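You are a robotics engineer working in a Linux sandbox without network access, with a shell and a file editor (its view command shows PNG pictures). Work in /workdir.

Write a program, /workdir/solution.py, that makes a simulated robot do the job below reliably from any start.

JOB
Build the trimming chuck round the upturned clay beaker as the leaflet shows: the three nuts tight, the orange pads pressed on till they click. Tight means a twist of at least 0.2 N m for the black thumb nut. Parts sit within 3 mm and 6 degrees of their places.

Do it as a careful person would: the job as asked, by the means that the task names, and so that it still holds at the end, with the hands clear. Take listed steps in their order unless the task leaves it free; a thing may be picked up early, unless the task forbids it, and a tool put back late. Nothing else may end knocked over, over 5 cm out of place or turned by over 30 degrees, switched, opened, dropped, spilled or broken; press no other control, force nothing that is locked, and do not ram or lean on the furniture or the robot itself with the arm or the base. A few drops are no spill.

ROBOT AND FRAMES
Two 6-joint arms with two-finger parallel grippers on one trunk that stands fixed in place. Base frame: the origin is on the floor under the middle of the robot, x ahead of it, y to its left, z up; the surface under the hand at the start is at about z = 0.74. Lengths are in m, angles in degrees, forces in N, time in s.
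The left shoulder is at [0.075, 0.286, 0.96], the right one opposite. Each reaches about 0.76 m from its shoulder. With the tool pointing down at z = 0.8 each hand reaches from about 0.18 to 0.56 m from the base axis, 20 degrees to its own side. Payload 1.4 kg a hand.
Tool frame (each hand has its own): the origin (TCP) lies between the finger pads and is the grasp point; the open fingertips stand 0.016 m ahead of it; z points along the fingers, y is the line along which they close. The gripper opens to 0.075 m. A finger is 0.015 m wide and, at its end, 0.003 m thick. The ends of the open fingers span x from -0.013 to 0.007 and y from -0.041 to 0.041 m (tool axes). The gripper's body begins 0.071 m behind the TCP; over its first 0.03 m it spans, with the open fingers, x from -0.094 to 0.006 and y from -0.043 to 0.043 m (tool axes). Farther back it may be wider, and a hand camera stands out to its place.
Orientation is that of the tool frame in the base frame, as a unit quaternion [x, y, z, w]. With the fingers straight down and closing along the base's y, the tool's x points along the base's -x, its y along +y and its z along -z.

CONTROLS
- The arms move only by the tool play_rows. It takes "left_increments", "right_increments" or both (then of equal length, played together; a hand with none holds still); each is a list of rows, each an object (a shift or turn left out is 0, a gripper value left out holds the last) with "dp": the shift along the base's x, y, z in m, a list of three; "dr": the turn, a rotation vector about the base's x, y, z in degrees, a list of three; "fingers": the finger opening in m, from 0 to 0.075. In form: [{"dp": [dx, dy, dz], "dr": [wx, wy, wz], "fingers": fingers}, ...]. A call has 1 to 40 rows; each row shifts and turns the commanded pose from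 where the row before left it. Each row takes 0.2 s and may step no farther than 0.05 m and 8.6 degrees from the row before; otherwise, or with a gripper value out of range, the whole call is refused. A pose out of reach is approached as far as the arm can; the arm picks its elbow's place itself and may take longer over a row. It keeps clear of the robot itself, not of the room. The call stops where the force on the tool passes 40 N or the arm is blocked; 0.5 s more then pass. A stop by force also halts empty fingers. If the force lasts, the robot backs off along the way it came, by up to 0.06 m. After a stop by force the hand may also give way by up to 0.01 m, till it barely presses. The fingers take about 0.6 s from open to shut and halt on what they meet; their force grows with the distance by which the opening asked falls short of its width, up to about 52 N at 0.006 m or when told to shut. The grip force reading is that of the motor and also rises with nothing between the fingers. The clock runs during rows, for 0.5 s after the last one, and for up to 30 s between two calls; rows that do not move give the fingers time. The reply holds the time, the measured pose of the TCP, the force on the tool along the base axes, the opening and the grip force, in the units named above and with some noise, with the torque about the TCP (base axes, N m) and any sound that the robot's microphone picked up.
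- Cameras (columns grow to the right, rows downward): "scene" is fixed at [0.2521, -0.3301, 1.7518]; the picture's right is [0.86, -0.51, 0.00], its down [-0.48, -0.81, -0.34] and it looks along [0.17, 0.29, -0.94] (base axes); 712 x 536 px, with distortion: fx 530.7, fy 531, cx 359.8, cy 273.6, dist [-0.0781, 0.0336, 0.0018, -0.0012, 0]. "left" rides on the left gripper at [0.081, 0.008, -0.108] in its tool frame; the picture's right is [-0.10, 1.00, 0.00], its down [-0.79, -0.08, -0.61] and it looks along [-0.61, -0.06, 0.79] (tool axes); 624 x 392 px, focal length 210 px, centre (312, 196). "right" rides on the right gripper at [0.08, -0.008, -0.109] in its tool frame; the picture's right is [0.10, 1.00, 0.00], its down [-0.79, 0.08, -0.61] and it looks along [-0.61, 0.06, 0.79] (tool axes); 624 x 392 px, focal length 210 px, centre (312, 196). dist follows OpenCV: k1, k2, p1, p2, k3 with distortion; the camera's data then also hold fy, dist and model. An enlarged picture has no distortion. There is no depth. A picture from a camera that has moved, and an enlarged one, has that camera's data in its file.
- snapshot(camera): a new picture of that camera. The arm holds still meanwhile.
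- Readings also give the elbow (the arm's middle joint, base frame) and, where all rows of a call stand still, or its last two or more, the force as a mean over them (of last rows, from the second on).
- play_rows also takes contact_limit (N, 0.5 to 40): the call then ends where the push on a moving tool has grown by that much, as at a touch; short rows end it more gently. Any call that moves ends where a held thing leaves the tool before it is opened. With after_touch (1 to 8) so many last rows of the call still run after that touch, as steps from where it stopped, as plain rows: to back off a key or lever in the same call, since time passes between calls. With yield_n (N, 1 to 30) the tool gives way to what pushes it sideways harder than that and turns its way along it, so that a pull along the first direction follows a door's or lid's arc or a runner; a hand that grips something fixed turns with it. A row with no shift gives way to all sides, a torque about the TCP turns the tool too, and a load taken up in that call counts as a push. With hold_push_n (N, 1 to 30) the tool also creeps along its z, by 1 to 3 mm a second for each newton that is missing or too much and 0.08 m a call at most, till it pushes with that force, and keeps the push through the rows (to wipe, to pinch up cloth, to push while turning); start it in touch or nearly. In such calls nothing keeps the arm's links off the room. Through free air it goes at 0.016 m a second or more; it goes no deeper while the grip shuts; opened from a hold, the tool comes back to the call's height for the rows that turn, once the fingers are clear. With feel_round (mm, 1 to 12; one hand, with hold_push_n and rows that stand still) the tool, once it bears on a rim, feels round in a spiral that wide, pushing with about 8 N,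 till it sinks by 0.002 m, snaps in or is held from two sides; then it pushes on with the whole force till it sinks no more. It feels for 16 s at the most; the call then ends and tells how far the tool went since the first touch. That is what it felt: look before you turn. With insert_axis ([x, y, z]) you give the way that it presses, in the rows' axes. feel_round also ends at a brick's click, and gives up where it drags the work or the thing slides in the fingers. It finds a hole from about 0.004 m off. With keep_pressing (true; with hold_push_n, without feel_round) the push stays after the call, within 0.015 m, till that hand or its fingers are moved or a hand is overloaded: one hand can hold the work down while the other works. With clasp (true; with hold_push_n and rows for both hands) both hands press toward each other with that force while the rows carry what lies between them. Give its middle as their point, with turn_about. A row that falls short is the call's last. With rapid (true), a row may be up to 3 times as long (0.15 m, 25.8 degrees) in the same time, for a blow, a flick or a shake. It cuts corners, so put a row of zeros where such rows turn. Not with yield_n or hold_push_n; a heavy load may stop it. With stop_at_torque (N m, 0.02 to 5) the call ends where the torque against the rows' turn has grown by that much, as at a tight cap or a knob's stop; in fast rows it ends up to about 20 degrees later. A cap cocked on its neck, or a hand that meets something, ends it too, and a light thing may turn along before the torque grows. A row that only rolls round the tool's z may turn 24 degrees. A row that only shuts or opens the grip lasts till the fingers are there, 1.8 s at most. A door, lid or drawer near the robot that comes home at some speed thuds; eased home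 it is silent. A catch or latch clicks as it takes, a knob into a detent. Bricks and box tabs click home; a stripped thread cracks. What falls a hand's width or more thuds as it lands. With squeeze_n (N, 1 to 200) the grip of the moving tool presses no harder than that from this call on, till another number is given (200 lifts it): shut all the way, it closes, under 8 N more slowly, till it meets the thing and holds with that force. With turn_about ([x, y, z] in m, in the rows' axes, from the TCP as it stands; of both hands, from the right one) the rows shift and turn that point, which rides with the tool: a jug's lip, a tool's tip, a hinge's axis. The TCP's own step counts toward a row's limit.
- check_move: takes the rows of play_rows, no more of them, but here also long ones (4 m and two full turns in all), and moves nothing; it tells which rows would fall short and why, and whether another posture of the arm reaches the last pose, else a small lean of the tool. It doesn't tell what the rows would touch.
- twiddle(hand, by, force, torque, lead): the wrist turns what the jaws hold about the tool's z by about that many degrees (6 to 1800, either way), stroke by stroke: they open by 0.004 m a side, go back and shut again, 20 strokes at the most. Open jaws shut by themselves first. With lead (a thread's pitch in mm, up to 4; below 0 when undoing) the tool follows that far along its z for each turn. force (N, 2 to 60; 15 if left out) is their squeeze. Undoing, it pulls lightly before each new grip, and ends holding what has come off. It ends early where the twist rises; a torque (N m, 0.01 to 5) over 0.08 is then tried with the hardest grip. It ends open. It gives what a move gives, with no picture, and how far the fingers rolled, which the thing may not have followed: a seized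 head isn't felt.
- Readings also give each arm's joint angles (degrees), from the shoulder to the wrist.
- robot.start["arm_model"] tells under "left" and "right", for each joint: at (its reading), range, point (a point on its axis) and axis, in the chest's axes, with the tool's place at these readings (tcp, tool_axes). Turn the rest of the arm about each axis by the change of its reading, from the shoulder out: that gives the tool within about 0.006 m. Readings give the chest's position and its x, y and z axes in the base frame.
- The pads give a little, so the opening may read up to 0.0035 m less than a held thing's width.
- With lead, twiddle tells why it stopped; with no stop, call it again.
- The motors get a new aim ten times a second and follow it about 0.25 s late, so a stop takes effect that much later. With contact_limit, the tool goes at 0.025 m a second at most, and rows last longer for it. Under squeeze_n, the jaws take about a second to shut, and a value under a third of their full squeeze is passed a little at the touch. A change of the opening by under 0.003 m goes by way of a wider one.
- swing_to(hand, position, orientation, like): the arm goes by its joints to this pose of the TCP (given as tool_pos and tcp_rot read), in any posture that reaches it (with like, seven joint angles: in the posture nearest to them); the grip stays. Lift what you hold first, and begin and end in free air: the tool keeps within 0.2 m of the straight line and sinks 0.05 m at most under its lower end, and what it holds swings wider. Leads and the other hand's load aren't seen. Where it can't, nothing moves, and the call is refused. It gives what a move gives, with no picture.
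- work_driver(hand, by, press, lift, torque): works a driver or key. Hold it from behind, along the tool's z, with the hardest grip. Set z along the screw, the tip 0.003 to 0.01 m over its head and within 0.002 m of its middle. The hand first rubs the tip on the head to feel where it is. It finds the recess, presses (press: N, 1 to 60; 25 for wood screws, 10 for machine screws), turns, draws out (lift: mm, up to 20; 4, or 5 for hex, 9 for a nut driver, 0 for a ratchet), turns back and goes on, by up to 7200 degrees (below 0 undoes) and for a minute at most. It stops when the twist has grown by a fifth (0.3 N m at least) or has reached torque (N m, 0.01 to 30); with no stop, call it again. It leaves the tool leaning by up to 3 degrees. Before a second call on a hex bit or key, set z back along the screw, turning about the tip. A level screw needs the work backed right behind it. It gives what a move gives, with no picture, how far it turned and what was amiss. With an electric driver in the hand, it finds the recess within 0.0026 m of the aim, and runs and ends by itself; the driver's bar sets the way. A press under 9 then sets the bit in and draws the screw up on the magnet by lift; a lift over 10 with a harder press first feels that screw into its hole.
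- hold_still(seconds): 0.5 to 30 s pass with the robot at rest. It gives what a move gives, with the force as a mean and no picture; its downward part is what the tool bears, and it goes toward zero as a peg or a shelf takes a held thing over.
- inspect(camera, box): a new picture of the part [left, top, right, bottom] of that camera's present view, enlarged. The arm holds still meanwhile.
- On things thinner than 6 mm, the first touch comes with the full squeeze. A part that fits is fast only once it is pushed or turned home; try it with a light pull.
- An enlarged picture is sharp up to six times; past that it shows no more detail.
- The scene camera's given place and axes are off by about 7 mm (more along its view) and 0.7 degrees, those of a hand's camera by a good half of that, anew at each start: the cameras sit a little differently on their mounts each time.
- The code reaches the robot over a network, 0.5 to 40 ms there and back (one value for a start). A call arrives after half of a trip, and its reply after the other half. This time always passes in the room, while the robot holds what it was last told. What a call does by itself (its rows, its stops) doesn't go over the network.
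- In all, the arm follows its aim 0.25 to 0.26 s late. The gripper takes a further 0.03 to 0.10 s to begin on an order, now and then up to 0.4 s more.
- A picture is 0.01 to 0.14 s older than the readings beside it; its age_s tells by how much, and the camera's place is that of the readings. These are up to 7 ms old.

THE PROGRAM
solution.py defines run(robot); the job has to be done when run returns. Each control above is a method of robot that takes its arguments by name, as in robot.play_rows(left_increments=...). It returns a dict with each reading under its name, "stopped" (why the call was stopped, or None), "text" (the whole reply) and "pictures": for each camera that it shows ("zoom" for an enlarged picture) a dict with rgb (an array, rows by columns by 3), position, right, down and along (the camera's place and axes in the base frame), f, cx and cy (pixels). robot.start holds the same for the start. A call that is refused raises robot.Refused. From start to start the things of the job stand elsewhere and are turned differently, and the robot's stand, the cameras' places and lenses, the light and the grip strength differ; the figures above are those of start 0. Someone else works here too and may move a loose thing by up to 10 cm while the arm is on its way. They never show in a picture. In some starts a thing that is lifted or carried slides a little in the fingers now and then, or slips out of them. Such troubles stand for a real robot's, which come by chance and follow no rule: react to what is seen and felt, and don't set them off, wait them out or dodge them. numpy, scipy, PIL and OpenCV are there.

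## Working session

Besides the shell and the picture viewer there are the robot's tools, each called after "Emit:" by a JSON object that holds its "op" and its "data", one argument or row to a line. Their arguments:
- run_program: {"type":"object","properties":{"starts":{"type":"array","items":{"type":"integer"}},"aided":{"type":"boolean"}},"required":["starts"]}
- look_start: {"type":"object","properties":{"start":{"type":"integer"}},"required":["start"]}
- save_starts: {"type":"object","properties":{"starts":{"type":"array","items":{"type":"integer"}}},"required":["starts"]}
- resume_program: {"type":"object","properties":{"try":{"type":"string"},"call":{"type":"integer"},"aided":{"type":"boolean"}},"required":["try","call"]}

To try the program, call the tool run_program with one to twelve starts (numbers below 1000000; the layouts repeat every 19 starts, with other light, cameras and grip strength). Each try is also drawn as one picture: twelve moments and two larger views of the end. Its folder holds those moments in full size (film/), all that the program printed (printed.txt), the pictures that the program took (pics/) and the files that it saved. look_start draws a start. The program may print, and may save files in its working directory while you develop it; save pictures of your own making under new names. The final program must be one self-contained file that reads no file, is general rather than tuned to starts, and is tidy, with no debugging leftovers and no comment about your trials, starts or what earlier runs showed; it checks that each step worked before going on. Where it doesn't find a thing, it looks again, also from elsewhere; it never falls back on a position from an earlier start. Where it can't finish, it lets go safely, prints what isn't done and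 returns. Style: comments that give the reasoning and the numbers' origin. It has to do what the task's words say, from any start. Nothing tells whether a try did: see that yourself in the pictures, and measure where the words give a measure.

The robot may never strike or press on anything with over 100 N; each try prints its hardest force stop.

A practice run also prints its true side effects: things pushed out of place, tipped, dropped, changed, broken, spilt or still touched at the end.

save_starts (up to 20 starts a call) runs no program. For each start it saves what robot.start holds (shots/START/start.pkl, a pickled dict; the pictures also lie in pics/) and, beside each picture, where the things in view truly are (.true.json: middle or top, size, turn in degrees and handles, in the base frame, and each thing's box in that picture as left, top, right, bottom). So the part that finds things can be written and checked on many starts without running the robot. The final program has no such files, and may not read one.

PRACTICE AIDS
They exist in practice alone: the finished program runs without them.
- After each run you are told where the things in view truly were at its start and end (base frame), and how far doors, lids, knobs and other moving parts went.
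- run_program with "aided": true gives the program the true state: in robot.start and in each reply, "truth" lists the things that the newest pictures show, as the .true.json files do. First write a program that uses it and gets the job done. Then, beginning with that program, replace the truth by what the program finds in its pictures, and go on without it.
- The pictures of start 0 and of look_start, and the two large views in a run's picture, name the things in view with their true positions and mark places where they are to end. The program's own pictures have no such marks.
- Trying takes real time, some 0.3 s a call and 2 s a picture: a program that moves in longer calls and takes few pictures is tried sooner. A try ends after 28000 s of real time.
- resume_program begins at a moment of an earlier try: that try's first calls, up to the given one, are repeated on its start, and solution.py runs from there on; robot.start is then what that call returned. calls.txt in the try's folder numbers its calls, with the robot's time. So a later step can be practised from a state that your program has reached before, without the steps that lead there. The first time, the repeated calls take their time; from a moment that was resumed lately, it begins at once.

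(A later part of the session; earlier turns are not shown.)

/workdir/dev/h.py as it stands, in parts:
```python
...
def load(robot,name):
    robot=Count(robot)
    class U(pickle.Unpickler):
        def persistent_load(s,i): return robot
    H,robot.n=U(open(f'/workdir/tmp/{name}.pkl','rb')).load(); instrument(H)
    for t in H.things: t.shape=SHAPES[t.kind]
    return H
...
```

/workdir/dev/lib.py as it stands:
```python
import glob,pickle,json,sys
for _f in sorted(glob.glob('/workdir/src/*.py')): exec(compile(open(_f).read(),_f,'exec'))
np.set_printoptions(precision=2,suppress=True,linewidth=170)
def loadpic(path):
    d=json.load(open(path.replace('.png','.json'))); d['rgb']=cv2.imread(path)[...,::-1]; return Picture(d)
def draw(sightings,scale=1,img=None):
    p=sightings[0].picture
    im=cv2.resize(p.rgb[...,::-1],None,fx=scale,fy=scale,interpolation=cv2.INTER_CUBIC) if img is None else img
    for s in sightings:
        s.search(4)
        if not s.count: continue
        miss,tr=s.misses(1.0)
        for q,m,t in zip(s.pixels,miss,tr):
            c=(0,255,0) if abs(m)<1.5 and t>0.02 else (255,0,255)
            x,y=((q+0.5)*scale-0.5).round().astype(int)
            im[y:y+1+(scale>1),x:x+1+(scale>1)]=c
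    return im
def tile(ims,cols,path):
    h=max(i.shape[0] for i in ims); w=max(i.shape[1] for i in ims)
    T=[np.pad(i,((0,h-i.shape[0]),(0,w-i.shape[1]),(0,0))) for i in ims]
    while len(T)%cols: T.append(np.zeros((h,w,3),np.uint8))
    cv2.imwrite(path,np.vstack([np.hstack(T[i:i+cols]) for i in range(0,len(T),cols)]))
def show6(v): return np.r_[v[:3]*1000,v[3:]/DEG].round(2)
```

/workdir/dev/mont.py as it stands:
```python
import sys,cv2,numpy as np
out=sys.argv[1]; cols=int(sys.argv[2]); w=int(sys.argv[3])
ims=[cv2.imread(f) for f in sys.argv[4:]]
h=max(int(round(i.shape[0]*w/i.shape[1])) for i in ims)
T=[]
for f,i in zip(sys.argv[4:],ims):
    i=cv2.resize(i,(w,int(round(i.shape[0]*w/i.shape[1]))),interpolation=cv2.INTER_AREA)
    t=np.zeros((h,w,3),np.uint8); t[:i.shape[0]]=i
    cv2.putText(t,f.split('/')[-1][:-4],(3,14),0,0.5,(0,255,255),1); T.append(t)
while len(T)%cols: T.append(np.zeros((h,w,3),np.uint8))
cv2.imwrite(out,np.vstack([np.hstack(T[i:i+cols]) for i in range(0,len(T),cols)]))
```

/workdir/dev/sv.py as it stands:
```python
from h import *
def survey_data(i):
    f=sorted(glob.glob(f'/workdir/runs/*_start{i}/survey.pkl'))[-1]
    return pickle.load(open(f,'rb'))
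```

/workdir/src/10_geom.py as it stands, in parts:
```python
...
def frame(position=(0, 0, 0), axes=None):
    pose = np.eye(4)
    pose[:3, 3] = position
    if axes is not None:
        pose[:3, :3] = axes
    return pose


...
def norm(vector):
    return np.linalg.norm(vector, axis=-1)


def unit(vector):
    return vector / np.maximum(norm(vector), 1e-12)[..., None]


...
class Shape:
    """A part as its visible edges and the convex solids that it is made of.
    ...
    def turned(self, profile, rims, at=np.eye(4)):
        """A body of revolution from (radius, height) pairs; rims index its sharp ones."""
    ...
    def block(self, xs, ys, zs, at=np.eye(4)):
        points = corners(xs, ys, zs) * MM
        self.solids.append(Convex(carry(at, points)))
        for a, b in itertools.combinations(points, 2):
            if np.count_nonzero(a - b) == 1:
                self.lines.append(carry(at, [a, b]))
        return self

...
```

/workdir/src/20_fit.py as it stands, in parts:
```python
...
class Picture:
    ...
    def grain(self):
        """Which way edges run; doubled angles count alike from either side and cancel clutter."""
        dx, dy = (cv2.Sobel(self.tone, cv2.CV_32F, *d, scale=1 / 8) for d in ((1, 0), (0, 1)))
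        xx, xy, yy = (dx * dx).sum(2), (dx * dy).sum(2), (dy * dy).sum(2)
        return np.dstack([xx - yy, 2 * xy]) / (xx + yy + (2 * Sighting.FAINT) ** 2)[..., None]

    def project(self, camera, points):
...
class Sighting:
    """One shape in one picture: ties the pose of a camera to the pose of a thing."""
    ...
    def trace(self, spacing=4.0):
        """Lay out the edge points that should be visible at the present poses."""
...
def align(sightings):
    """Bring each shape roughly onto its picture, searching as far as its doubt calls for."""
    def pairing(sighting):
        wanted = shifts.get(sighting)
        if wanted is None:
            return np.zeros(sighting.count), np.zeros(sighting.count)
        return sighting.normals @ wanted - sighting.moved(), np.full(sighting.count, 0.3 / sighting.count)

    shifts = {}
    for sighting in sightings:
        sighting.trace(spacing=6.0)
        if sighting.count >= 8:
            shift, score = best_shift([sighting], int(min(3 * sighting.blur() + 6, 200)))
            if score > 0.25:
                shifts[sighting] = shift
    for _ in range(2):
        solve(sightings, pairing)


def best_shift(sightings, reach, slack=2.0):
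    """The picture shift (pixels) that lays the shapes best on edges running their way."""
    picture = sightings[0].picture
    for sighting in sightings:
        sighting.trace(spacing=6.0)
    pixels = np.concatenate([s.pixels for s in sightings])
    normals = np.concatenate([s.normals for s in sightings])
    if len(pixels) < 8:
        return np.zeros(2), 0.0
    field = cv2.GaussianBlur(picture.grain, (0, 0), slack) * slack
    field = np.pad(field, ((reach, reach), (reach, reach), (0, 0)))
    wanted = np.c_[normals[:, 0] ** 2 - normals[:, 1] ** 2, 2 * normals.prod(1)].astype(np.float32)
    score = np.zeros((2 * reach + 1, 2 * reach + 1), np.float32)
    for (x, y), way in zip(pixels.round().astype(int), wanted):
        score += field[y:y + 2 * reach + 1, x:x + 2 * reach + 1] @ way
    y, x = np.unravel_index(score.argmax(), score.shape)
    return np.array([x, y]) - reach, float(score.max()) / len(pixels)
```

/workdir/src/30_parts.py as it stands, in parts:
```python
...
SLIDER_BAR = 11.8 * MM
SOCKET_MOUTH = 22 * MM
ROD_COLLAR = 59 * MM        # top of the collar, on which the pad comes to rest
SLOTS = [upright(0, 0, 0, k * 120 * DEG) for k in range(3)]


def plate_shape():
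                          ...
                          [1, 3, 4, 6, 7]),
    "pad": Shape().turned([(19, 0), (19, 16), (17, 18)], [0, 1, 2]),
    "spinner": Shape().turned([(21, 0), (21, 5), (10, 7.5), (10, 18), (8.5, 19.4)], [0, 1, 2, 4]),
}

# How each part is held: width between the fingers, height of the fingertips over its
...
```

Emit:
{"op": "resume_program", "data": {
  "try": "013_start0",
  "call": 121
}}

```text
start 0: the program crashed; ended at 423 s after 237 calls; force stops 0; side effects: ks rack was pushed out of place; picture: runs/020_start0/film.png
truly, at the start (base frame, m): chuck plate middle [0.513, -0.115, 0.77], turned -90.0 degrees; centre pin middle [0.598, -0.263, 0.763], turned 0.0 degrees; centring cone middle [0.519, -0.387, 0.752], turned 78.0 degrees; leather-hard beaker middle [0.29, -0.29, 0.792], turned 79.0 degrees; trimming spinner middle [0.656, -0.302, 0.749], turned 128.0 degrees; chuck slider middle [0.682, -0.15, 0.751], turned -37.0 degrees; chuck rod middle [0.421, -0.349, 0.781], turned -86.0 degrees; chuck slider middle [0.544, 0.112, 0.751], turned -133.0 degrees; chuck rod middle [0.424, -0.393, 0.781], turned -86.0 degrees; chuck slider middle [0.379, 0.211, 0.751], turned 5.0 degrees; chuck rod middle [0.427, -0.437, 0.781], turned -86.0 degrees; black thumb nut middle [0.467, 0.051, 0.747], turned 68.0 degrees; chuck pad middle [0.562, 0.186, 0.749], turned -111.0 degrees; black thumb nut middle [0.645, 0.127, 0.747], turned -64.0 degrees; chuck pad middle [0.276, -0.056, 0.749], turned -100.0 degrees; black thumb nut middle [0.367, -0.05, 0.747], turned 24.0 degrees
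truly, at the end (base frame, m): chuck plate middle [0.513, -0.115, 0.77], turned -90.0 degrees; centre pin middle [0.513, -0.115, 0.785], turned 25.0 degrees; centring cone middle [0.513, -0.115, 0.788], turned 63.0 degrees; leather-hard beaker middle [0.512, -0.116, 0.828], turned 74.0 degrees; trimming spinner middle [0.647, -0.304, 0.749], turned 132.0 degrees; chuck slider middle [0.682, -0.15, 0.751], turned -37.0 degrees; chuck rod middle [0.498, -0.057, 0.795], turned -12.0 degrees; chuck slider middle [0.473, -0.056, 0.798], turned 101.0 degrees; chuck rod middle [0.562, -0.116, 0.816], turned -68.0 degrees; chuck slider middle [0.586, -0.115, 0.787], turned 1.0 degrees; chuck rod middle [0.427, -0.437, 0.781], turned -86.0 degrees; black thumb nut middle [0.467, 0.051, 0.747], turned 68.0 degrees; chuck pad middle [0.582, 0.121, 0.749], turned -116.0 degrees; black thumb nut middle [0.645, 0.127, 0.747], turned -64.0 degrees; chuck pad middle [0.528, -0.031, 0.79], turned 163.0 degrees; black thumb nut middle [0.367, -0.05, 0.747], turned 24.0 degrees
8  0.18] F [ 1.5  1.4 14.1] T [-0.02  0.25  0.01] w 0.036 []
[337] -14 lag [-0.07 -0.56 11.58  0.07 -0.43  0.18] F [ 0.4 -0.2 15.7] T [-0.02  0.21  0.  ] w 0.036 []
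[338] -16 lag [ 0.33 -0.95 13.08  0.17 -0.54  0.2 ] F [-2.7 -0.5 16.6] T [-0.02  0.26 -0.04] w 0.036 []
[339] -18 lag [ 0.83 -0.95 14.78  0.05 -0.77  0.17] F [-3.9 -1.4 16.6] T [-0.03  0.29 -0.03] w 0.036 []
[340] -20 lag [ 1.74 -1.34 16.39  0.15 -1.02  0.19] F [-2.9 -0.6 18.6] T [-0.06  0.28  0.  ] w 0.036 []
[342] look {'pad': 0.73, 'rod': 0.9} ld[-0.29  0.1   0.08 -0.   -0.05  0.03] rd[ 0.74  0.08  2.82  0.04 -0.11 -0.21] padd[  3.66   0.93 -18.03  -0.48  -0.87  -0.35] rodd[ 0.71 -0.05 -0.28 -0.21  1.09 -0.07]
err [  2.91  -1.36  -0.62   0.57  -0.48 -79.34]
[347] look {'pad': 0.76, 'rod': 0.47} ld[ 0.4  -0.08 -0.02  0.05  0.   -0.02] rd[-1.58  1.25 -1.63 -0.18 -0.    0.59] padd[-4.93  1.63 -2.17 -0.42 -0.3   1.38] rodd[ 0.15  0.03  0.03  0.08 -0.39  0.02]
final [ -1.74   0.65   0.41   0.02  -0.74 -78.03]
===== spinner
plan 1.53 right 29.999999999999996 0.0 20.0 [ 0.51 -0.12  0.88]
[349] look {'spinner': 0.92} rd[-0.   -0.02  0.7  -0.04 -0.12  0.  ] spinnerd[ 0.75 -0.35 -0.01  0.    0.01 -0.01]
[351] look {'spinner': 0.92} rd[ 0.   -0.03 -0.53  0.05 -0.07 -0.  ] spinnerd[-0.09  0.21  0.04 -0.01  0.01  0.03]
[353] look {'spinner': 0.86} rd[ 0.   -0.1  -0.31  0.11  0.01 -0.  ] spinnerd[-0.06  0.37  0.03 -0.02 -0.    0.05]
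[357] look {'spinner': 0.93} rd[0. 0. 0. 0. 0. 0.] spinnerd[-1.89 -2.13 22.    0.27  0.38 -0.08]
[357] picked lag [-1.21 -1.16 -3.06 -0.04  0.54 -0.07] F [-0.5  0.6 -2.9] T [ 0.03 -0.04 -0.04] w 0.0181 []
Traceback (most recent call last):
  File "solution.py", line 38, in run
    bring('spinner',raised(beaker.pose,0.105),0,-0.012,on=[beaker])
    ~~~~~^^^^^^^^^^^^^^^^^^^^^^^^^^^^^^^^^^^^^^^^^^^^^^^^^^^^^^^^^^
  File "solution.py", line 24, in bring
    H.travel(arm,H.holding(arm,goal,az2,mouth+0.015)); key=carry(goal,feature)+mouth*UP
    ~~~~~~~~^^^^^^^^^^^^^^^^^^^^^^^^^^^^^^^^^^^^^^^^^
  File "/workdir/src/70_moves.py", line 49, in travel
    arm.follow(way, opening)
    ~~~~~~~~~~^^^^^^^^^^^^^^
  File "/workdir/src/40_arm.py", line 201, in follow
    raise Trouble(f"the {self.side} arm was stopped on its way")
lib.Trouble: the right arm was stopped on its way
```

```bash
cd /workdir && sed -n '/===== beaker/,$p' runs/020_start0/printed.txt | cut -c1-200 | sed 's/  */ /g' | head -120
```

```text
===== beaker
plan 0.45 right 12.0 25.0 380.0 [ 0.51 -0.12 0.78]
[144] look {'beaker': 0.87} rd[ 1.11 1.16 -0.81 0.08 0.23 0.05] beakerd[ 1.01 0.46 0.06 0.03 -0.06 0.55]
[146] look {'beaker': 0.85} rd[ 0.62 0.44 -0.86 -0.21 0.39 -0.01] beakerd[-0.14 -0.22 0.05 0.03 -0.06 1.94]
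[148] look {'beaker': 0.89} rd[ 0.38 0.65 0.47 0.16 -0.19 0.08] beakerd[ 1.05 0.8 0.02 0. -0.01 4.06]
[152] look {'beaker': 0.91} rd[-0.23 -0.28 -0.28 -0.08 0.16 -0.19] beakerd[-1.62 -0.19 22.88 -0.44 1.08 -0.22]
[152] picked lag [-1.09 0.26 -1.83 0. 0.23 -0.02] F [ 0.6 -0.8 -3. ] T [-0.02 0. 0.03] w 0.0569 []
[155] look {'beaker': 0.92, 'plate': 0.93} ld[ 0.06 -0.21 -0.32 0.05 0.04 -0.08] rd[-0.91 -0.53 0.64 0.28 -0.23 -0.04] beakerd[220.26 174.13 60.63 0.76 -0.75 -4.3 ]
[158] look {'beaker': 0.95, 'cone': 0.93} ld[-0.02 0.13 0.02 -0. 0.01 0.01] rd[ 0.2 -0.88 0.03 -0.11 -0.02 -0.13] beakerd[ 1.12 -0.69 -11.27 -0.49 -0.15 -0.23] coned[-0.09 0.5 0.02 0.
err [-1.32 -0.7 36.37 0. 0.07 80.8 ]
SAVED e_beaker at call 159
[170] 3 lag [-0.14 -0.76 -0.73 -0.2 0.46 -0.03] F [1.9 0.6 0.2] T [ 0.02 -0.04 -0.01] w 0.0569 []
[171] 1 lag [-0.42 -0.74 0.56 -0.2 0.46 -0.03] F [2.4 0.7 2.8] T [ 0.04 -0.11 -0.05] w 0.0569 []
[172] -1 lag [-0.51 -0.83 2.35 -0.2 0.47 -0.03] F [4.1 1.2 5.7] T [-0.07 -0.14 -0.01] w 0.0569 []
[173] -3 lag [-0.79 -1.02 3.65 -0.28 0.22 -0.04] F [-5. -1.8 3.6] T [-0.13 -0.06 -0.01] w 0.0569 []
[175] look {'beaker': 0.93, 'cone': None} ld[-0.02 0.05 0.08 -0.01 0.01 -0.01] rd[-0.31 0.74 0.8 -0.02 -0.17 0. ] beakerd[ 0.16 0.23 -34.97 -0.05 -0.12 0.14] coned[0. 0. 0. 0. 0. 0.]
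err [-1.16 -0.47 1.4 -0.12 0.01 80.94]
[180] look {'beaker': 0.91, 'cone': None} ld[-0.05 0.02 -0.07 -0.01 -0.02 0.01] rd[ 0.62 -0.29 0.11 0.04 0.2 0.09] beakerd[-0.19 0.38 -0.99 0.42 -0.09 -0.04] coned[0. 0. 0. 0. 0. 0.]
final [-1.08 -0.5 1.02 0.07 -0.31 80.9 ]
===== rod
plan 1.7 right 12.0 350.0 390.0 [ 0.49 -0.07 0.78]
[182] look {'rod': 0.8} rd[-0.21 0.77 0.29 0.12 -0.17 0.1 ] rodd[ 0.73 -0.63 0.01 -0. 0.01 -0. ]
[184] look {'rod': 0.78} rd[ 0.11 0.16 -0.44 -0.01 -0.02 -0.02] rodd[-0.08 -0.63 0.02 0. 0. -0. ]
[186] look {'rod': 0.81} rd[-0.01 -0.01 -0.09 0.04 -0.01 -0. ] rodd[ 0.05 0.03 0.01 -0.01 0. 0. ]
[189] look {'rod': 0.97} rd[0. 0. 0. 0. 0. 0.] rodd[ 0.52 -0.47 22.95 0.34 0.63 -0.02]
[189] picked lag [ 1.01 -0.45 -1.94 0.03 0.24 -0.02] F [-0.1 0.7 -0.7] T [0.01 0.01 0. ] w 0.0066 []
[194] look {'rod': 0.99, 'plate': 0.94} ld[ 1.1 1.9 0.51 0.49 0.07 -0.35] rd[ 0.07 -0.02 1.11 0.1 0.22 0.23] rodd[ 64.98 280.36 47.36 -0.07 -1.05 40.21]
[197] look {'rod': 0.98, 'slider': 0.25} ld[0. 0. 0. 0. 0. 0.] rd[0. 0. 0. 0. 0. 0.] rodd[0. 0. 0. 0. 0. 0.] sliderd[0. 0. 0. 0. 0. 0.]
err [ -0.17 -0.35 31.35 0.24 -0.22 -45.81]
SAVED e_rod at call 198
[201] look {'rod': 0.97, 'slider': 0.24} ld[0. 0. 0. 0. 0. 0.] rd[0. 0. 0. 0. 0. 0.] rodd[0. 0. 0. 0. 0. 0.] sliderd[0. 0. 0. 0. 0. 0.]
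err [ -0.17 -0.35 31.35 0.24 -0.22 -45.81]
[206] look {'rod': 0.09, 'slider': 0.25} ld[0. 0. 0. 0. 0. 0.] rd[0. 0. 0. 0. 0. 0.] rodd[0. 0. 0. 0. 0. 0.] sliderd[0. 0. 0. 0. 0. 0.]
final [ 6.06 2.78 20.22 1.25 -1.06 -45.92]
===== rod
plan 2.53 right 24.0 345.0 365.0 [ 0.56 -0.11 0.78]
[208] look {'rod': 0.81} rd[-0.05 0.09 -0.43 0.12 -0.04 -0. ] rodd[ 0.39 -0.56 0.01 -0.01 0. -0. ]
[210] look {'rod': 0.83} rd[ 0. -0.06 -0.22 0.02 -0.06 -0. ] rodd[ 0.09 0.3 0.01 -0. 0.01 -0. ]
[212] look {'rod': 0.84} rd[ 0.02 0.15 -0.18 0.02 -0.01 0. ] rodd[-0.04 -0.52 0.01 -0. 0. -0. ]
[216] look {'rod': 0.98} rd[0. 0. 0. 0. 0. 0.] rodd[-0.2 -2.2 24.42 0.09 0.54 -0.04]
[216] picked lag [ 0.3 -1.5 -0.64 -0.04 0.11 -0.04] F [ 0.9 -0.1 -1.7] T [-0.02 0.01 -0.05] w 0.0065 []
[220] look {'rod': 0.94, 'plate': 0.93} ld[-0.5 0.56 0.77 0.16 -0.01 0.52] rd[ 0.48 1.1 -0.14 0.13 -0.21 -0.05] rodd[139.47 281.13 44.9 0.22 -0.88 19.63]
[223] look {'rod': 0.97, 'slider': 0.87} ld[-0.75 0.3 0.17 0.02 -0.05 0.19] rd[-0.35 0.49 0. 0. -0.03 -0.12] rodd[ -0.82 -1.11 -11.64 -0.29 0.52 -0.2 ] sliderd[-0.06 -0.04 0.01 -0.15
err [ -0.82 -0.97 18.72 -0.17 0.18 -66.62]
SAVED e_rod at call 224
[230] 3 lag [ 0.24 -1.44 1.76 -0.15 0.25 0.01] F [ 0.2 0.3 -0.2] T [-0.03 0.04 0.03] w 0.0065 []
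[231] 1 lag [ 0.05 -1.26 0.36 -0.15 0.25 0.02] F [2.4 1. 0.9] T [-0.01 0.03 -0.04] w 0.0065 []
[232] -1 lag [ 0.05 -0.79 1.16 -0.15 0.26 0.02] F [0.7 0.7 0.5] T [-0.02 0.05 0.01] w 0.0065 []
[233] -3 lag [-0.04 -1.21 1.37 -0.16 0.26 0.02] F [1. 0.4 0.3] T [ 0.02 0.02 -0.03] w 0.0065 []
[234] -5 lag [ 0.37 -1.03 1.87 -0.16 0.26 0.03] F [-2. 0. 1.] T [0. 0.04 0.02] w 0.0065 []
[235] -7 lag [ 0.18 -1.16 3.27 -0.04 0.16 0.05] F [-3.2 -1.3 2.4] T [-0.03 0.1 -0.01] w 0.0065 []
[237] look {'rod': 0.95, 'slider': 0.8} ld[-0.17 -0.08 -0.12 -0.03 -0.05 -0. ] rd[ 0.07 0.41 0.22 -0.08 -0.05 -0.06] rodd[ 1.18 -0.38 -22.31 0.01 -0.3 0.33] sliderd[-0. -0.05 0.02 -0.06 
err [ 0.36 -1.35 -3.6 0.02 -0.07 -66.29]
[242] look {'rod': 0.93, 'slider': 0.88} ld[ 0.01 0.06 -0.13 -0. -0.04 -0.02] rd[-0.75 -0.85 1.07 0.01 0.12 0.07] rodd[ 0.33 -0.6 -0.6 0.83 0.09 0. ] sliderd[ 0. -0.03 0.01 -0.04 0.03
final [ 0.29 -0.78 -3.56 0.74 0.53 -66.3 ]
===== pad
plan 1.89 left 33.0 300.0 305.0 [ 0.49 -0.07 0.86]
[245] look {'pad': 0.9} ld[ 1.7 -0.69 -2.09 0.12 -0.23 -0.03] padd[ 1.04 -2.2 0.12 -0.01 -0.04 -2.89]
[247] look {'pad': 0.84} ld[ 0.14 -0.27 -0.67 -0.11 0.06 0.01] padd[-0.23 0.31 0.05 0.02 -0.01 -0.7 ]
[249] look {'pad': 0.86} ld[ 0.13 -0.04 0.04 -0.05 -0.02 -0. ] padd[-0.44 0.05 -0. 0.01 0. -0.01]
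[252] look {'pad': 0.71} ld[-0.02 0. -0.03 0. 0.01 -0. ] padd[-0.07 -0.14 23.35 0.05 0.07 -0.07]
[252] picked lag [-0.14 -0.13 -1.61 -0.01 0.01 -0.06] F [-1. 0.6 -1.3] T [-0.09 -0.02 -0.01] w 0.0364 []
[256] look {'pad': 0.73, 'plate': 0.93} ld[ 1.17 1.42 -0.07 0.2 0.32 -0.15] rd[-0.85 -0.09 0.87 0.07 -0.13 -0.04] padd[215.79 -6.8 125.73 0.66 0.66 5.14]
[259] look {'pad': 0.66, 'rod': 0.03} ld[0. 0. 0. 0. 0. 0.] rd[0. 0. 0. 0. 0. 0.] padd[0. 0. 0. 0. 0. 0.] rodd[0. 0. 0. 0. 0. 0.]
err [ 0.11 3.17 26.05 -0.11 1.12 -98.53]
SAVED e_pad at call 260
[265] 4 lag [-1.17 0.81 0.35 0.44 0.3 0.04] F [ 0.8 -0.8 0.8] T [-0.02 0.02 0.03] w 0.0364 []
[266] 2 lag [-0.87 0.79 0.15 0.29 0.25 0.03] F [-0.2 -0.5 0.6] T [-0.01 0.05 -0.02] w 0.0364 []
[267] 0 lag [-2.17 0.67 -1.55 0.49 0.39 0.03] F [ 1.4 -1.4 0.7] T [0.01 0.04 0. ] w 0.0364 []
[268] -2 lag [-1.47 1.15 -0.55 0.49 0.38 0.03] F [ 1. -0.8 0.7] T [0.03 0.05 0.02] w 0.0364 []
[269] -4 lag [-1.17 0.93 -0.16 0.43 0.28 0.05] F [ 0.3 -0.6 -0.2] T [ 0. -0.01 -0.03] w 0.0364 []
[270] -6 lag [-0.87 0.91 -0.46 0.43 0.28 0.05] F [-2.1 2.7 0.1] T [0.01 0.03 0. ] w 0.0364 []
[271] -8 lag [-1.77 1.39 -1.26 0.5 0.4 0.09] F [ 1.8 -0.8 1.3] T [0.04 0.05 0.01] w 0.0364 []
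[272] -10 lag [-1.97 1.67 -0.87 0.49 0.4 0.09] F [ 2.6 -2.1 0.4] T [0.01 0.02 0.03] w 0.0364 []
[273] -12 lag [-1.87 1.06 0.53 0.43 0.27 0.05] F [ 0.9 -1.2 0.4] T [ 0.04 0.03 -0.03] w 0.0364 []
[274] -14 lag [-1.47 0.84 1.23 0.28 0.22 0.04] F [-0.3 0.8 0.5] T [ 0.01 0.02 -0.02] w 0.0364 []
[275] -16 lag [-1.26 0.63 1.12 0.27 0.22 0.04] F [-0.3 -0.3 1.3] T [ 0.01 0.05 -0.01] w 0.0364 []
[276] -18 lag [-2.16 0.31 0.32 0.42 0.26 0.06] F [-0.9 2.3 -0.7] T [0.03 0.03 0.01] w 0.0364 []
[277] -20 lag [-2.46 0.8 -0.19 0.42 0.26 0.06] F [ 1.5 -1.2 1.5] T [0.03 0.03 0. ] w 0.0364 []
[278] -22 lag [-1.96 0.58 0.61 0.27 0.21 0.05] F [0.3 0.1 1.2] T [0.04 0.02 0. ] w 0.0364 []
[280] look {'pad': 0.78, 'rod': 0.12} ld[0. 0. 0. 0. 0. 0.] rd[0. 0. 0. 0. 0. 0.] padd[0. 0. 0. 0. 0. 0.] rodd[0. 0. 0. 0. 0. 0.]
err [ 0.11 3.17 26.05 -0.11 1.12 -98.53]
[285] look {'pad': 0.09, 'rod': 0.15} ld[0. 0. 0. 0. 0. 0.] rd[0. 0. 0. 0. 0. 0.] padd[0. 0. 0. 0. 0. 0.] rodd[0. 0. 0. 0. 0. 0.]
final [ -2.03 0.76 -21.39 0.02 0.38 -98.58]
===== pad
plan 3.08 left 12.0 355.0 680.0 [0.39 0.02 0.74]
[287] look {'pad': 0.84} ld[ 0.18 -0.24 -0.92 -0.37 -0.07 -0.01] padd[-1.59 1.18 0.02 0.02 0. 0.04]
[289] look {'pad': 0.83} ld[ 0.01 -0.18 -0.24 -0.15 -0.04 0. ] padd[-0.03 0.79 0.02 0.02 0.01 -0.01]
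[291] look {'pad': 0.84} ld[ 0.05 -0.22 0.06 -0.07 -0.06 0. ] padd[-0.07 0.68 -0. 0.01 0.01 0.01]
[294] look {'pad': 0.76} ld[0. 0. 0. 0. 0. 0.] padd[-1.61 -1.57 23.41 0.05 0.18 -0.06]
[294] picked lag [-2.24 -0.17 -2.86 0.19 0.15 -0.06] F [ 0.7 0.4 -1.5] T [-0.01 0.02 -0.02] w 0.0361 []
[296] look {'pad': 0.76} ld[-0.28 0.18 -0.35 0.05 0.03 -0.02] padd[ -94.46 -253.26 0.6 -0.06 0.23 -35.25]
[304] look {'pad': 0.87} ld[ 0.3 -0.32 -1.65 -0.04 0.1 0.01] padd[ 0.47 -1.18 0.06 -0. -0.01 -0.05]
plan 1.53 right 24.0 45.0 360.0 [ 0.56 -0.12 0.84]
[307] look {'pad': 0.89} rd[-0.1 0.18 -1.04 -0.12 -0.06 0.12] padd[0.72 2.4 0.03 0. 0.01 0. ]
[309] look {'pad': 0.85} rd[ 0.23 -0.08 -0.54 0.07 -0.06 0. ] padd[-1.35 1.15 0.05 -0.01 0.01 -0. ]
[311] look {'pad': 0.83} rd[ 0.01 -0.07 -0.29 0.03 -0.04 0. ] padd[-0.05 0.22 0.02 -0.01 0.01 -0. ]
[315] look {'pad': 0.71} rd[0. 0. 0. 0. 0. 0.] padd[ 1.26 -2.33 24.05 -0.33 0.26 -0.05]
[315] picked lag [ 0.21 -0.9 -1.21 -0.14 0.11 -0.05] F [ 1.6 0.8 -2.3] T [ 0.01 0. -0.01] w 0.036 []
[319] look {'pad': 0.84, 'plate': 0.99} ld[ 0.08 0.13 0.3 -0.26 -0.05 -0.41] rd[ 0.81 -0.39 -0.61 0.17 -0.01 0.16] padd[ 175.58 -139.03 102.01 0.13 -0.17 -44.65]
[322] look {'pad': 0.7, 'rod': 0.94} ld[ 0.14 0.35 -0.16 -0.06 -0.02 -0.09] rd[-0.15 0.05 0.34 0.43 0.14 0.17] padd[-1.31 -0.14 -9.36 0.61 -0.05 1.11] rodd[-0.25 0.02 0.23 -0.78 -0.03 -0.01]
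err [ -0.75 -2.3 17.41 0.37 0.58 -79. ]
SAVED e_pad at call 323
[328] 4 lag [ 3.3 0.5 7.94 0.2 -1.1 0.01] F [2.8 1.4 8.7] T [0.04 0.07 0.01] w 0.036 []
[329] 2 lag [ 3.7 0.41 9.45 0.19 -1.11 -0. ] F [-0.3 0.1 8.6] T [0.04 0.08 0.04] w 0.036 []
[330] 0 lag [ 3. -0.19 8.55 0.29 -1. 0.02] F [-1.6 -0.7 1.8] T [-0.01 -0.02 0. ] w 0.036 []
[331] -2 lag [ 1.4 -0.58 3.16 -0.05 -0.3 -0.07] F [ 0.7 -0.6 2.2] T [-0.01 0.08 0.01] w 0.036 []
[332] -4 lag [ 0.21 -0.58 4.16 0.03 -0.06 0.06] F [2.3 0.6 4.7] T [-0.01 0.09 0.03] w 0.036 ['heard: snap']
[333] -6 lag [ 0.11 -1.07 5.67 0.11 -0.06 0.19] F [2.2 2.7 7.6] T [-0.02 0.14 0.01] w 0.036 []
[334] -8 lag [-0.09 -0.37 7.07 0.09 -0.06 0.19] F [-2.2 -1.1 7.3] T [-0.04 0.13 0.01] w 0.036 []
[335] -10 lag [-0.08 -0.56 8.57 0.09 -0.06 0.18] F [ 1.2 2.2 12. ] T [-0.01 0.19 0.02] w 0.036 []
[336] -12 lag [ 0.02 -0.96 10.07 0.08 -0.18 0.18] F [ 1.5 1.4 14.1] T [-0.02 0.25 0.01] w 0.036 []
[337] -14 lag [-0.07 -0.56 11.58 0.07 -0.43 0.18] F [ 0.4 -0.2 15.7] T [-0.02 0.21 0. ] w 0.036 []
[338] -16 lag [ 0.33 -0.95 13.08 0.17 -0.54 0.2 ] F [-2.7 -0.5 16.6] T [-0.02 0.26 -0.04] w 0.036 []
[339] -18 lag [ 0.83 -0.95 14.78 0.05 -0.77 0.17] F [-3.9 -1.4 16.6] T [-0.03 0.29 -0.03] w 0.036 []
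[340] -20 lag [ 1.74 -1.34 16.39 0.15 -1.02 0.19] F [-2.9 -0.6 18.6] T [-0.06 0.28 0. ] w 0.036 []
[342] look {'pad': 0.73, 'rod': 0.9} ld[-0.29 0.1 0.08 -0. -0.05 0.03] rd[ 0.74 0.08 2.82 0.04 -0.11 -0.21] padd[ 3.66 0.93 -18.03 -0.48 -0.87 -0.35] rodd[ 0.71 -0.05 -0.28 -0.21 1.09 
err [ 2.91 -1.36 -0.62 0.57 -0.48 -79.34]
[347] look {'pad': 0.76, 'rod': 0.47} ld[ 0.4 -0.08 -0.02 0.05 0. -0.02] rd[-1.58 1.25 -1.63 -0.18 -0. 0.59] padd[-4.93 1.63 -2.17 -0.42 -0.3 1.38] rodd[ 0.15 0.03 0.03 0.08 -0.39 0.02
final [ -1.74 0.65 0.41 0.02 -0.74 -78.03]
```

```bash
cd /workdir/runs/020_start0; python - <<'EOF'
import cv2,numpy as np
ims=[cv2.imread(f'L0{n}.jpg') for n in (322,342,347)]
print([i.shape for i in ims])
cv2.imwrite('/workdir/tmp/b.png',np.vstack(ims))
EOF
```

```text
[(392, 1248, 3), (392, 1248, 3), (392, 1248, 3)]
```

View /workdir/tmp/b.png

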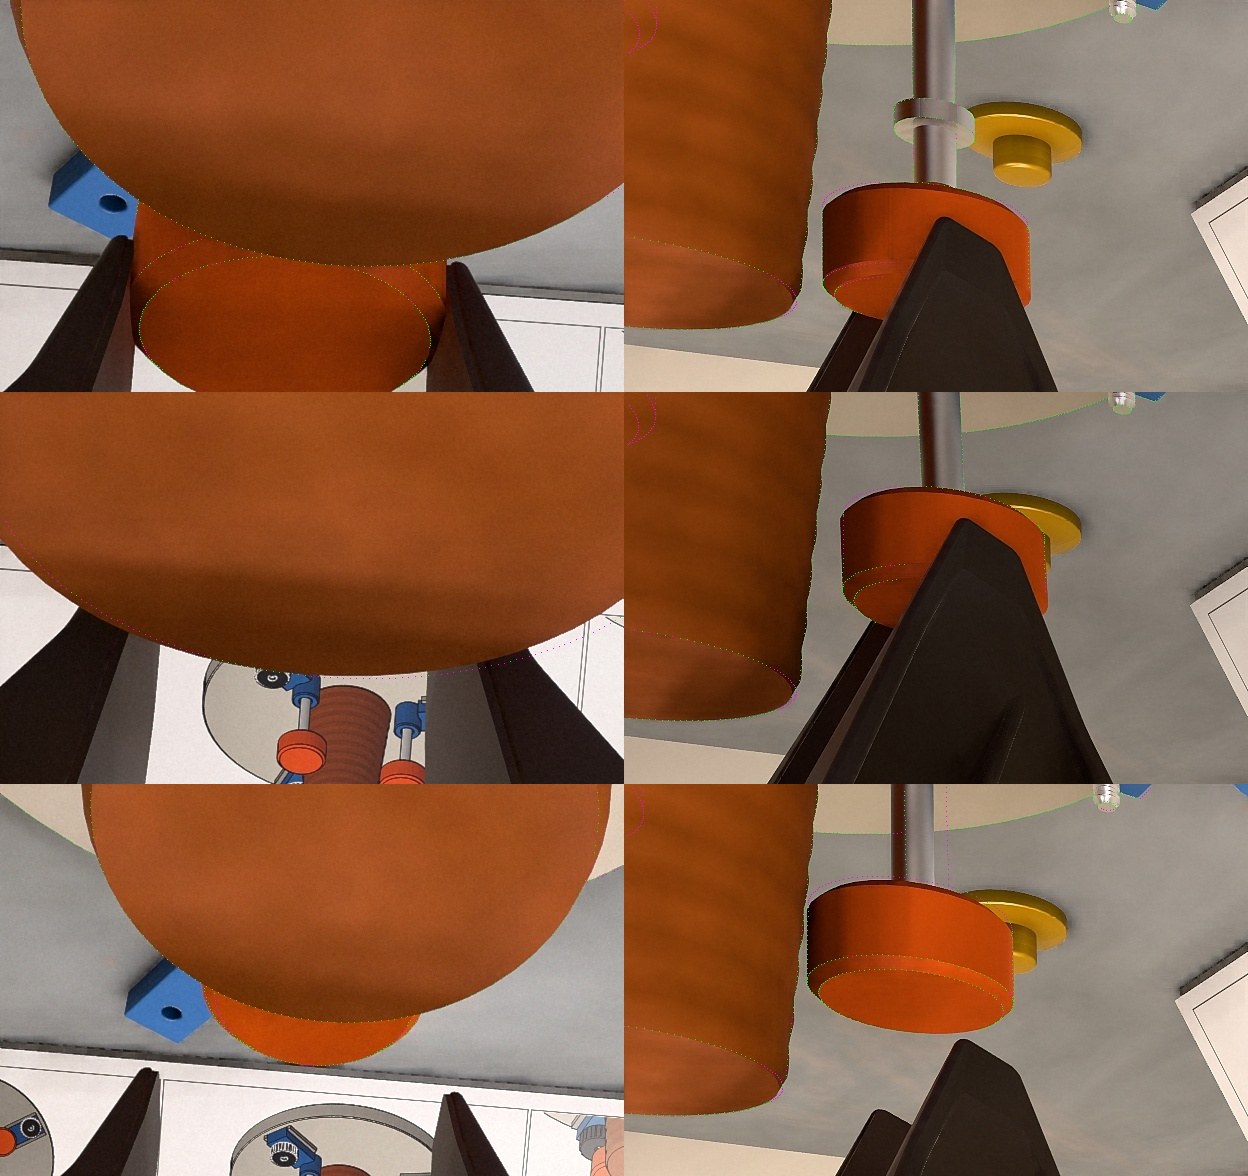

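```bash
cd /workdir
cat dev/dims.py; cd runs/020_start0;  python ../../dev/mont.py /workdir/tmp/b.png 2 1248 L0182.jpg L0208.jpg; cd /workdir; python - <<'EOF'
import cv2,numpy as np
a=cv2.imread('/workdir/runs/020_start0/L0182.jpg')[:,:624]; b=cv2.imread('/workdir/runs/020_start0/L0208.jpg')[:,:624]
cv2.imwrite('/workdir/tmp/b.png',np.hstack([a,b]))
EOF
```

```text
from lib import *
def fitdims(make,dims,sightings,free,widths=(3,2,1.5,1,1,1),prior=2.0):
    """joint fit of poses and dims; make(dims)->{name:Shape}; sighting.kind names its shape"""
    d0=dict(dims); dims=dict(dims)
    unknowns=list({id(u):u for s in sightings for u in (s.thing,s.camera)}.values())
    place={id(u):np.arange(6)+6*i for i,u in enumerate(unknowns)}; n0=6*len(unknowns)
    firm=np.r_[np.concatenate([u.doubt for u in unknowns])**-2,np.full(len(free),prior**-2.)]
    for w in widths:
      for it in range(2):
        sh=make(dims); alt=[make({**dims,k:dims[k]+1e-4}) for k in free]
        N=np.diag(firm); F=firm*np.r_[np.concatenate([gap(u.guess,u.pose) for u in unknowns]),[d0[k]-dims[k] for k in free]]
        for s in sightings:
            s.shape=sh[s.kind]; s.search(int(2.5*w+2))
            if not s.count: continue
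            miss,tr=s.misses(w); s.matched=int(((abs(miss)<1.5)&(tr>.02)).sum())
            eye=s.camera.pose[:3,3]; step=4.0*norm(s.thing.pose[:3,3]-eye)/s.picture.f; e=carry(inverse(s.thing.pose),eye)
            base=s.shape.edges(e,step)[0]
            from scipy.spatial import cKDTree
            idx=cKDTree(base).query(s.local)[1]
            cols=[]
            for a in alt:
                q=a[s.kind].edges(e,step)[0]
                if len(q)!=len(base): cols.append(np.zeros(s.count)); continue
                px=s.picture.project(s.camera.pose,carry(s.thing.pose,q[idx]))[0]
                cols.append(((px-s.pixels)*s.normals).sum(1)/1e-4)
            J=np.hstack([*s.slopes(),np.array(cols).T]); W=tr/(10*(0.4*w)**2)
            ix=np.r_[place[id(s.thing)],place[id(s.camera)],n0+np.arange(len(free))]
            N[np.ix_(ix,ix)]+=J.T@(J*W[:,None]); F[ix]+=J.T@(W*miss)
        sc=np.diag(N)**-.5; C=np.linalg.inv(N*np.outer(sc,sc))*np.outer(sc,sc); st=C@F
        for u in unknowns: u.pose=nudged(u.pose,st[place[id(u)]]); u.spread=C[np.ix_(place[id(u)],place[id(u)])]
        for i,k in enumerate(free): dims[k]+=st[n0+i]
    print({k:'%.2f+-%.2f'%(dims[k],C[n0+i,n0+i]**.5) for i,k in enumerate(free)})
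    sh=make(dims)
    for s in sightings: s.shape=sh[s.kind]
    return dims
def turn_to(pic,cam,shift):
    """rotate camera so that projections move by shift px"""
    a=cam[:3,:3]@np.array([shift[1],-shift[0],0])/pic.f
    return nudged(cam,np.r_[0,0,0,a])
```

View /workdir/tmp/b.png

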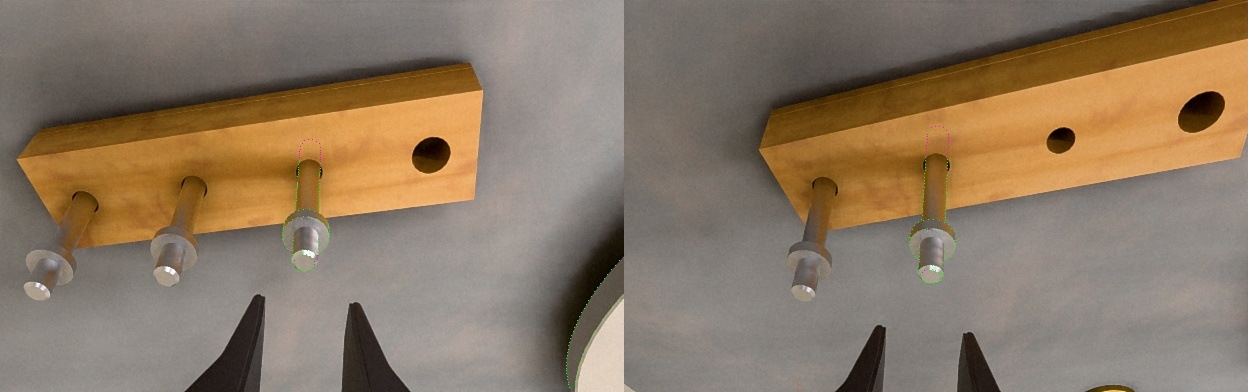

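```bash
cd /workdir && cat > dev/t5.py <<'EOF'
from h import *
from scipy.optimize import least_squares
K=pickle.load(open('/workdir/runs/020_start0/K0182.pkl','rb'))
rgb,f,c,cam,kind,_,pose,_=K[0][0]
def ray(p): return cam[:3,:3]@np.r_[(np.array(p)-c)/f,1]
def at(p,z): r=ray(p); return cam[:3,3]+r*(z-cam[2,3])/r[2]
b=at((470,63),TABLE); print('rod',pose[:3,3])
for z in np.arange(.756,.768,.002):
    A,B,C=at((483,90),z),at((475,199),z),at((18,158),z)
    H=[at(p,z) for p in ((431,155),(311,171),(194,187),(85,202))]
    x=unit(C-A); y=unit(B-A)
    print(z.round(3),'foot miss',(norm((A-b)[:2])*1000).round(1),'L',(norm(C-A)*1000).round(1),'W',(norm(B-A)*1000).round(1),[(round((h-A)@x*1000,1),round((h-A)@y*1000,1)) for h in H],norm(at((412,157),z)-at((451,153),z))*500)
for s in range(19):
    T=json.load(open(f'/workdir/shots/{s}/pics/000_scene.true.json'))['things']
    print(s,[t['foot_top_z'][0] for t in T if t['name']=='centre pin'],end=' ')
EOF
python dev/t5.py
```

```text
rod [ 0.42 -0.35  0.75]
0.756 foot miss 3.6 L 172.5 W 41.8 [(np.float64(17.2), np.float64(20.6)), (np.float64(62.8), np.float64(20.1)), (np.float64(109.8), np.float64(19.7)), (np.float64(156.1), np.float64(19.4))] 7.208848134716893
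0.758 foot miss 2.7 L 170.6 W 41.3 [(np.float64(17.0), np.float64(20.4)), (np.float64(62.1), np.float64(19.9)), (np.float64(108.6), np.float64(19.5)), (np.float64(154.5), np.float64(19.2))] 7.133004215713965
0.76 foot miss 1.7 L 168.8 W 40.9 [(np.float64(16.8), np.float64(20.2)), (np.float64(61.4), np.float64(19.6)), (np.float64(107.5), np.float64(19.3)), (np.float64(152.8), np.float64(19.0))] 7.057160296711008
0.762 foot miss 0.8 L 167.0 W 40.5 [(np.float64(16.6), np.float64(19.9)), (np.float64(60.8), np.float64(19.4)), (np.float64(106.3), np.float64(19.1)), (np.float64(151.2), np.float64(18.8))] 6.981316377708052
0.764 foot miss 0.3 L 165.2 W 40.0 [(np.float64(16.5), np.float64(19.7)), (np.float64(60.1), np.float64(19.2)), (np.float64(105.2), np.float64(18.9)), (np.float64(149.6), np.float64(18.5))] 6.90547245870515
0.766 foot miss 1.2 L 163.4 W 39.6 [(np.float64(16.3), np.float64(19.5)), (np.float64(59.5), np.float64(19.0)), (np.float64(104.0), np.float64(18.7)), (np.float64(147.9), np.float64(18.3))] 6.829628539702193
0.768 foot miss 2.2 L 161.6 W 39.1 [(np.float64(16.1), np.float64(19.3)), (np.float64(58.8), np.float64(18.8)), (np.float64(102.9), np.float64(18.4)), (np.float64(146.3), np.float64(18.1))] 6.753784620699264
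0 [0.74] 1 [0.74] 2 [0.74] 3 [0.74] 4 [0.74] 5 [0.74] 6 [0.74] 7 [0.74] 8 [0.74] 9 [0.74] 10 [0.74] 11 [0.74] 12 [0.74] 13 [0.74] 14 [0.74] 15 [0.74] 16 [0.74] 17 [0.74] 18 [0.74] 
```

```bash
cd /workdir && python - <<'EOF'
import re
p='src/30_parts.py'; s=open(p).read()
s=s.replace('''    "pad": Shape().turned([(19, 0), (19, 16), (17, 18)], [0, 1, 2]),''','''    "pad": Shape().turned([(17, 0), (19, 2), (19, 16), (17, 18)], [0, 1, 2, 3]),''')
s=s.replace('''(8.5, 19.4)], [0, 1, 2, 4]),
}''','''(8.5, 19.4)], [0, 1, 2, 4]),
    "rack": Shape().block((-82, 82), (-20, 20), (0, 25)),
}''')
s=s.replace('''SOCKET_MOUTH = 22 * MM
''','''SOCKET_MOUTH = 22 * MM
SOCKET_FLOOR = 4 * MM
PIN_HOLE = 14 * MM          # depth of the plate's centre hole
RACK_HOLES = [frame((x * MM, 0, 5 * MM)) for x in (-66, -22, 22, 66)]
''')
open(p,'w').write(s)
p='src/20_fit.py'; s=open(p).read()
s=s.replace('''        return np.dstack([xx - yy, 2 * xy]) / (xx + yy + (2 * Sighting.FAINT) ** 2)[..., None]
''','''        grain = np.dstack([xx - yy, 2 * xy]) / (xx + yy + (2 * Sighting.FAINT) ** 2)[..., None]
        return 2 * cv2.GaussianBlur(grain, (0, 0), 2)   # an edge two pixels off still counts
''')
s=s[:s.index('def best_shift')]+'''def best_shift(sighting, reach):
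    """The picture shift (pixels) that lays a shape best on edges running its way, and how well."""
    sighting.trace(spacing=6.0)
    if sighting.count < 8:
        return np.zeros(2), 0.0
    normals = sighting.normals
    field = np.pad(sighting.picture.grain, ((reach, reach), (reach, reach), (0, 0)))
    wanted = np.c_[normals[:, 0] ** 2 - normals[:, 1] ** 2, 2 * normals.prod(1)].astype(np.float32)
    score = np.zeros((2 * reach + 1, 2 * reach + 1), np.float32)
    for (x, y), way in zip(sighting.pixels.round().astype(int), wanted):
        score += field[y:y + 2 * reach + 1, x:x + 2 * reach + 1] @ way
    y, x = np.unravel_index(score.argmax(), score.shape)
    return np.array([x, y]) - reach, float(score.max()) / sighting.count
'''
s=s.replace("best_shift([sighting], int(","best_shift(sighting, int(")
open(p,'w').write(s)
EOF
cat > dev/t6.py <<'EOF'
from sv import *
st,out=survey_data(0)
for p in out[0][0]: print(p['rgb'].shape,round(p['f'],1),round(p['cx'],1),round(p['cy'],1),np.round(p['along'],3),p['rgb'].mean((0,1)).round())
print({k:v for k,v in st['pictures']['scene'].items() if k!='rgb'})
EOF
cd dev && python t6.py
```

```text
(539, 712, 3) 508.2 358.6 276.3 [ 0.17  0.29 -0.94] [117. 111. 105.]
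(539, 712, 3) 1261.2 890.1 680.1 [ 0.17  0.29 -0.94] [112. 107. 101.]
(539, 712, 3) 1275.8 892.0 284.7 [ 0.17  0.29 -0.94] [86. 82. 83.]
(539, 712, 3) 1268.1 890.9 -112.8 [ 0.17  0.29 -0.94] [88. 81. 81.]
(539, 712, 3) 1291.9 364.6 683.9 [ 0.17  0.29 -0.94] [143. 135. 123.]
(539, 712, 3) 1318.0 365.1 284.0 [ 0.17  0.29 -0.94] [138. 137. 135.]
(539, 712, 3) 1303.9 364.8 -118.8 [ 0.17  0.29 -0.94] [103.  98.  94.]
(539, 712, 3) 1253.3 -159.3 678.5 [ 0.17  0.29 -0.94] [185. 179. 169.]
(539, 712, 3) 1269.6 -161.2 284.6 [ 0.17  0.29 -0.94] [155. 151. 145.]
(539, 712, 3) 1260.5 -160.0 -111.5 [ 0.17  0.29 -0.94] [114. 110. 102.]
{'position': array([ 0.25, -0.33,  1.75]), 'right': array([ 0.86, -0.51,  0.  ]), 'down': array([-0.48, -0.81, -0.34]), 'along': array([ 0.17,  0.29, -0.94]), 'f': 530.7, 'cx': 359.8, 'cy': 273.6, 'fy': 531.0, 'dist': array([-0.08,  0.03,  0.  , -0.  ,  0.  ]), 'model': 'radial', 'age_s': 0.026}
```

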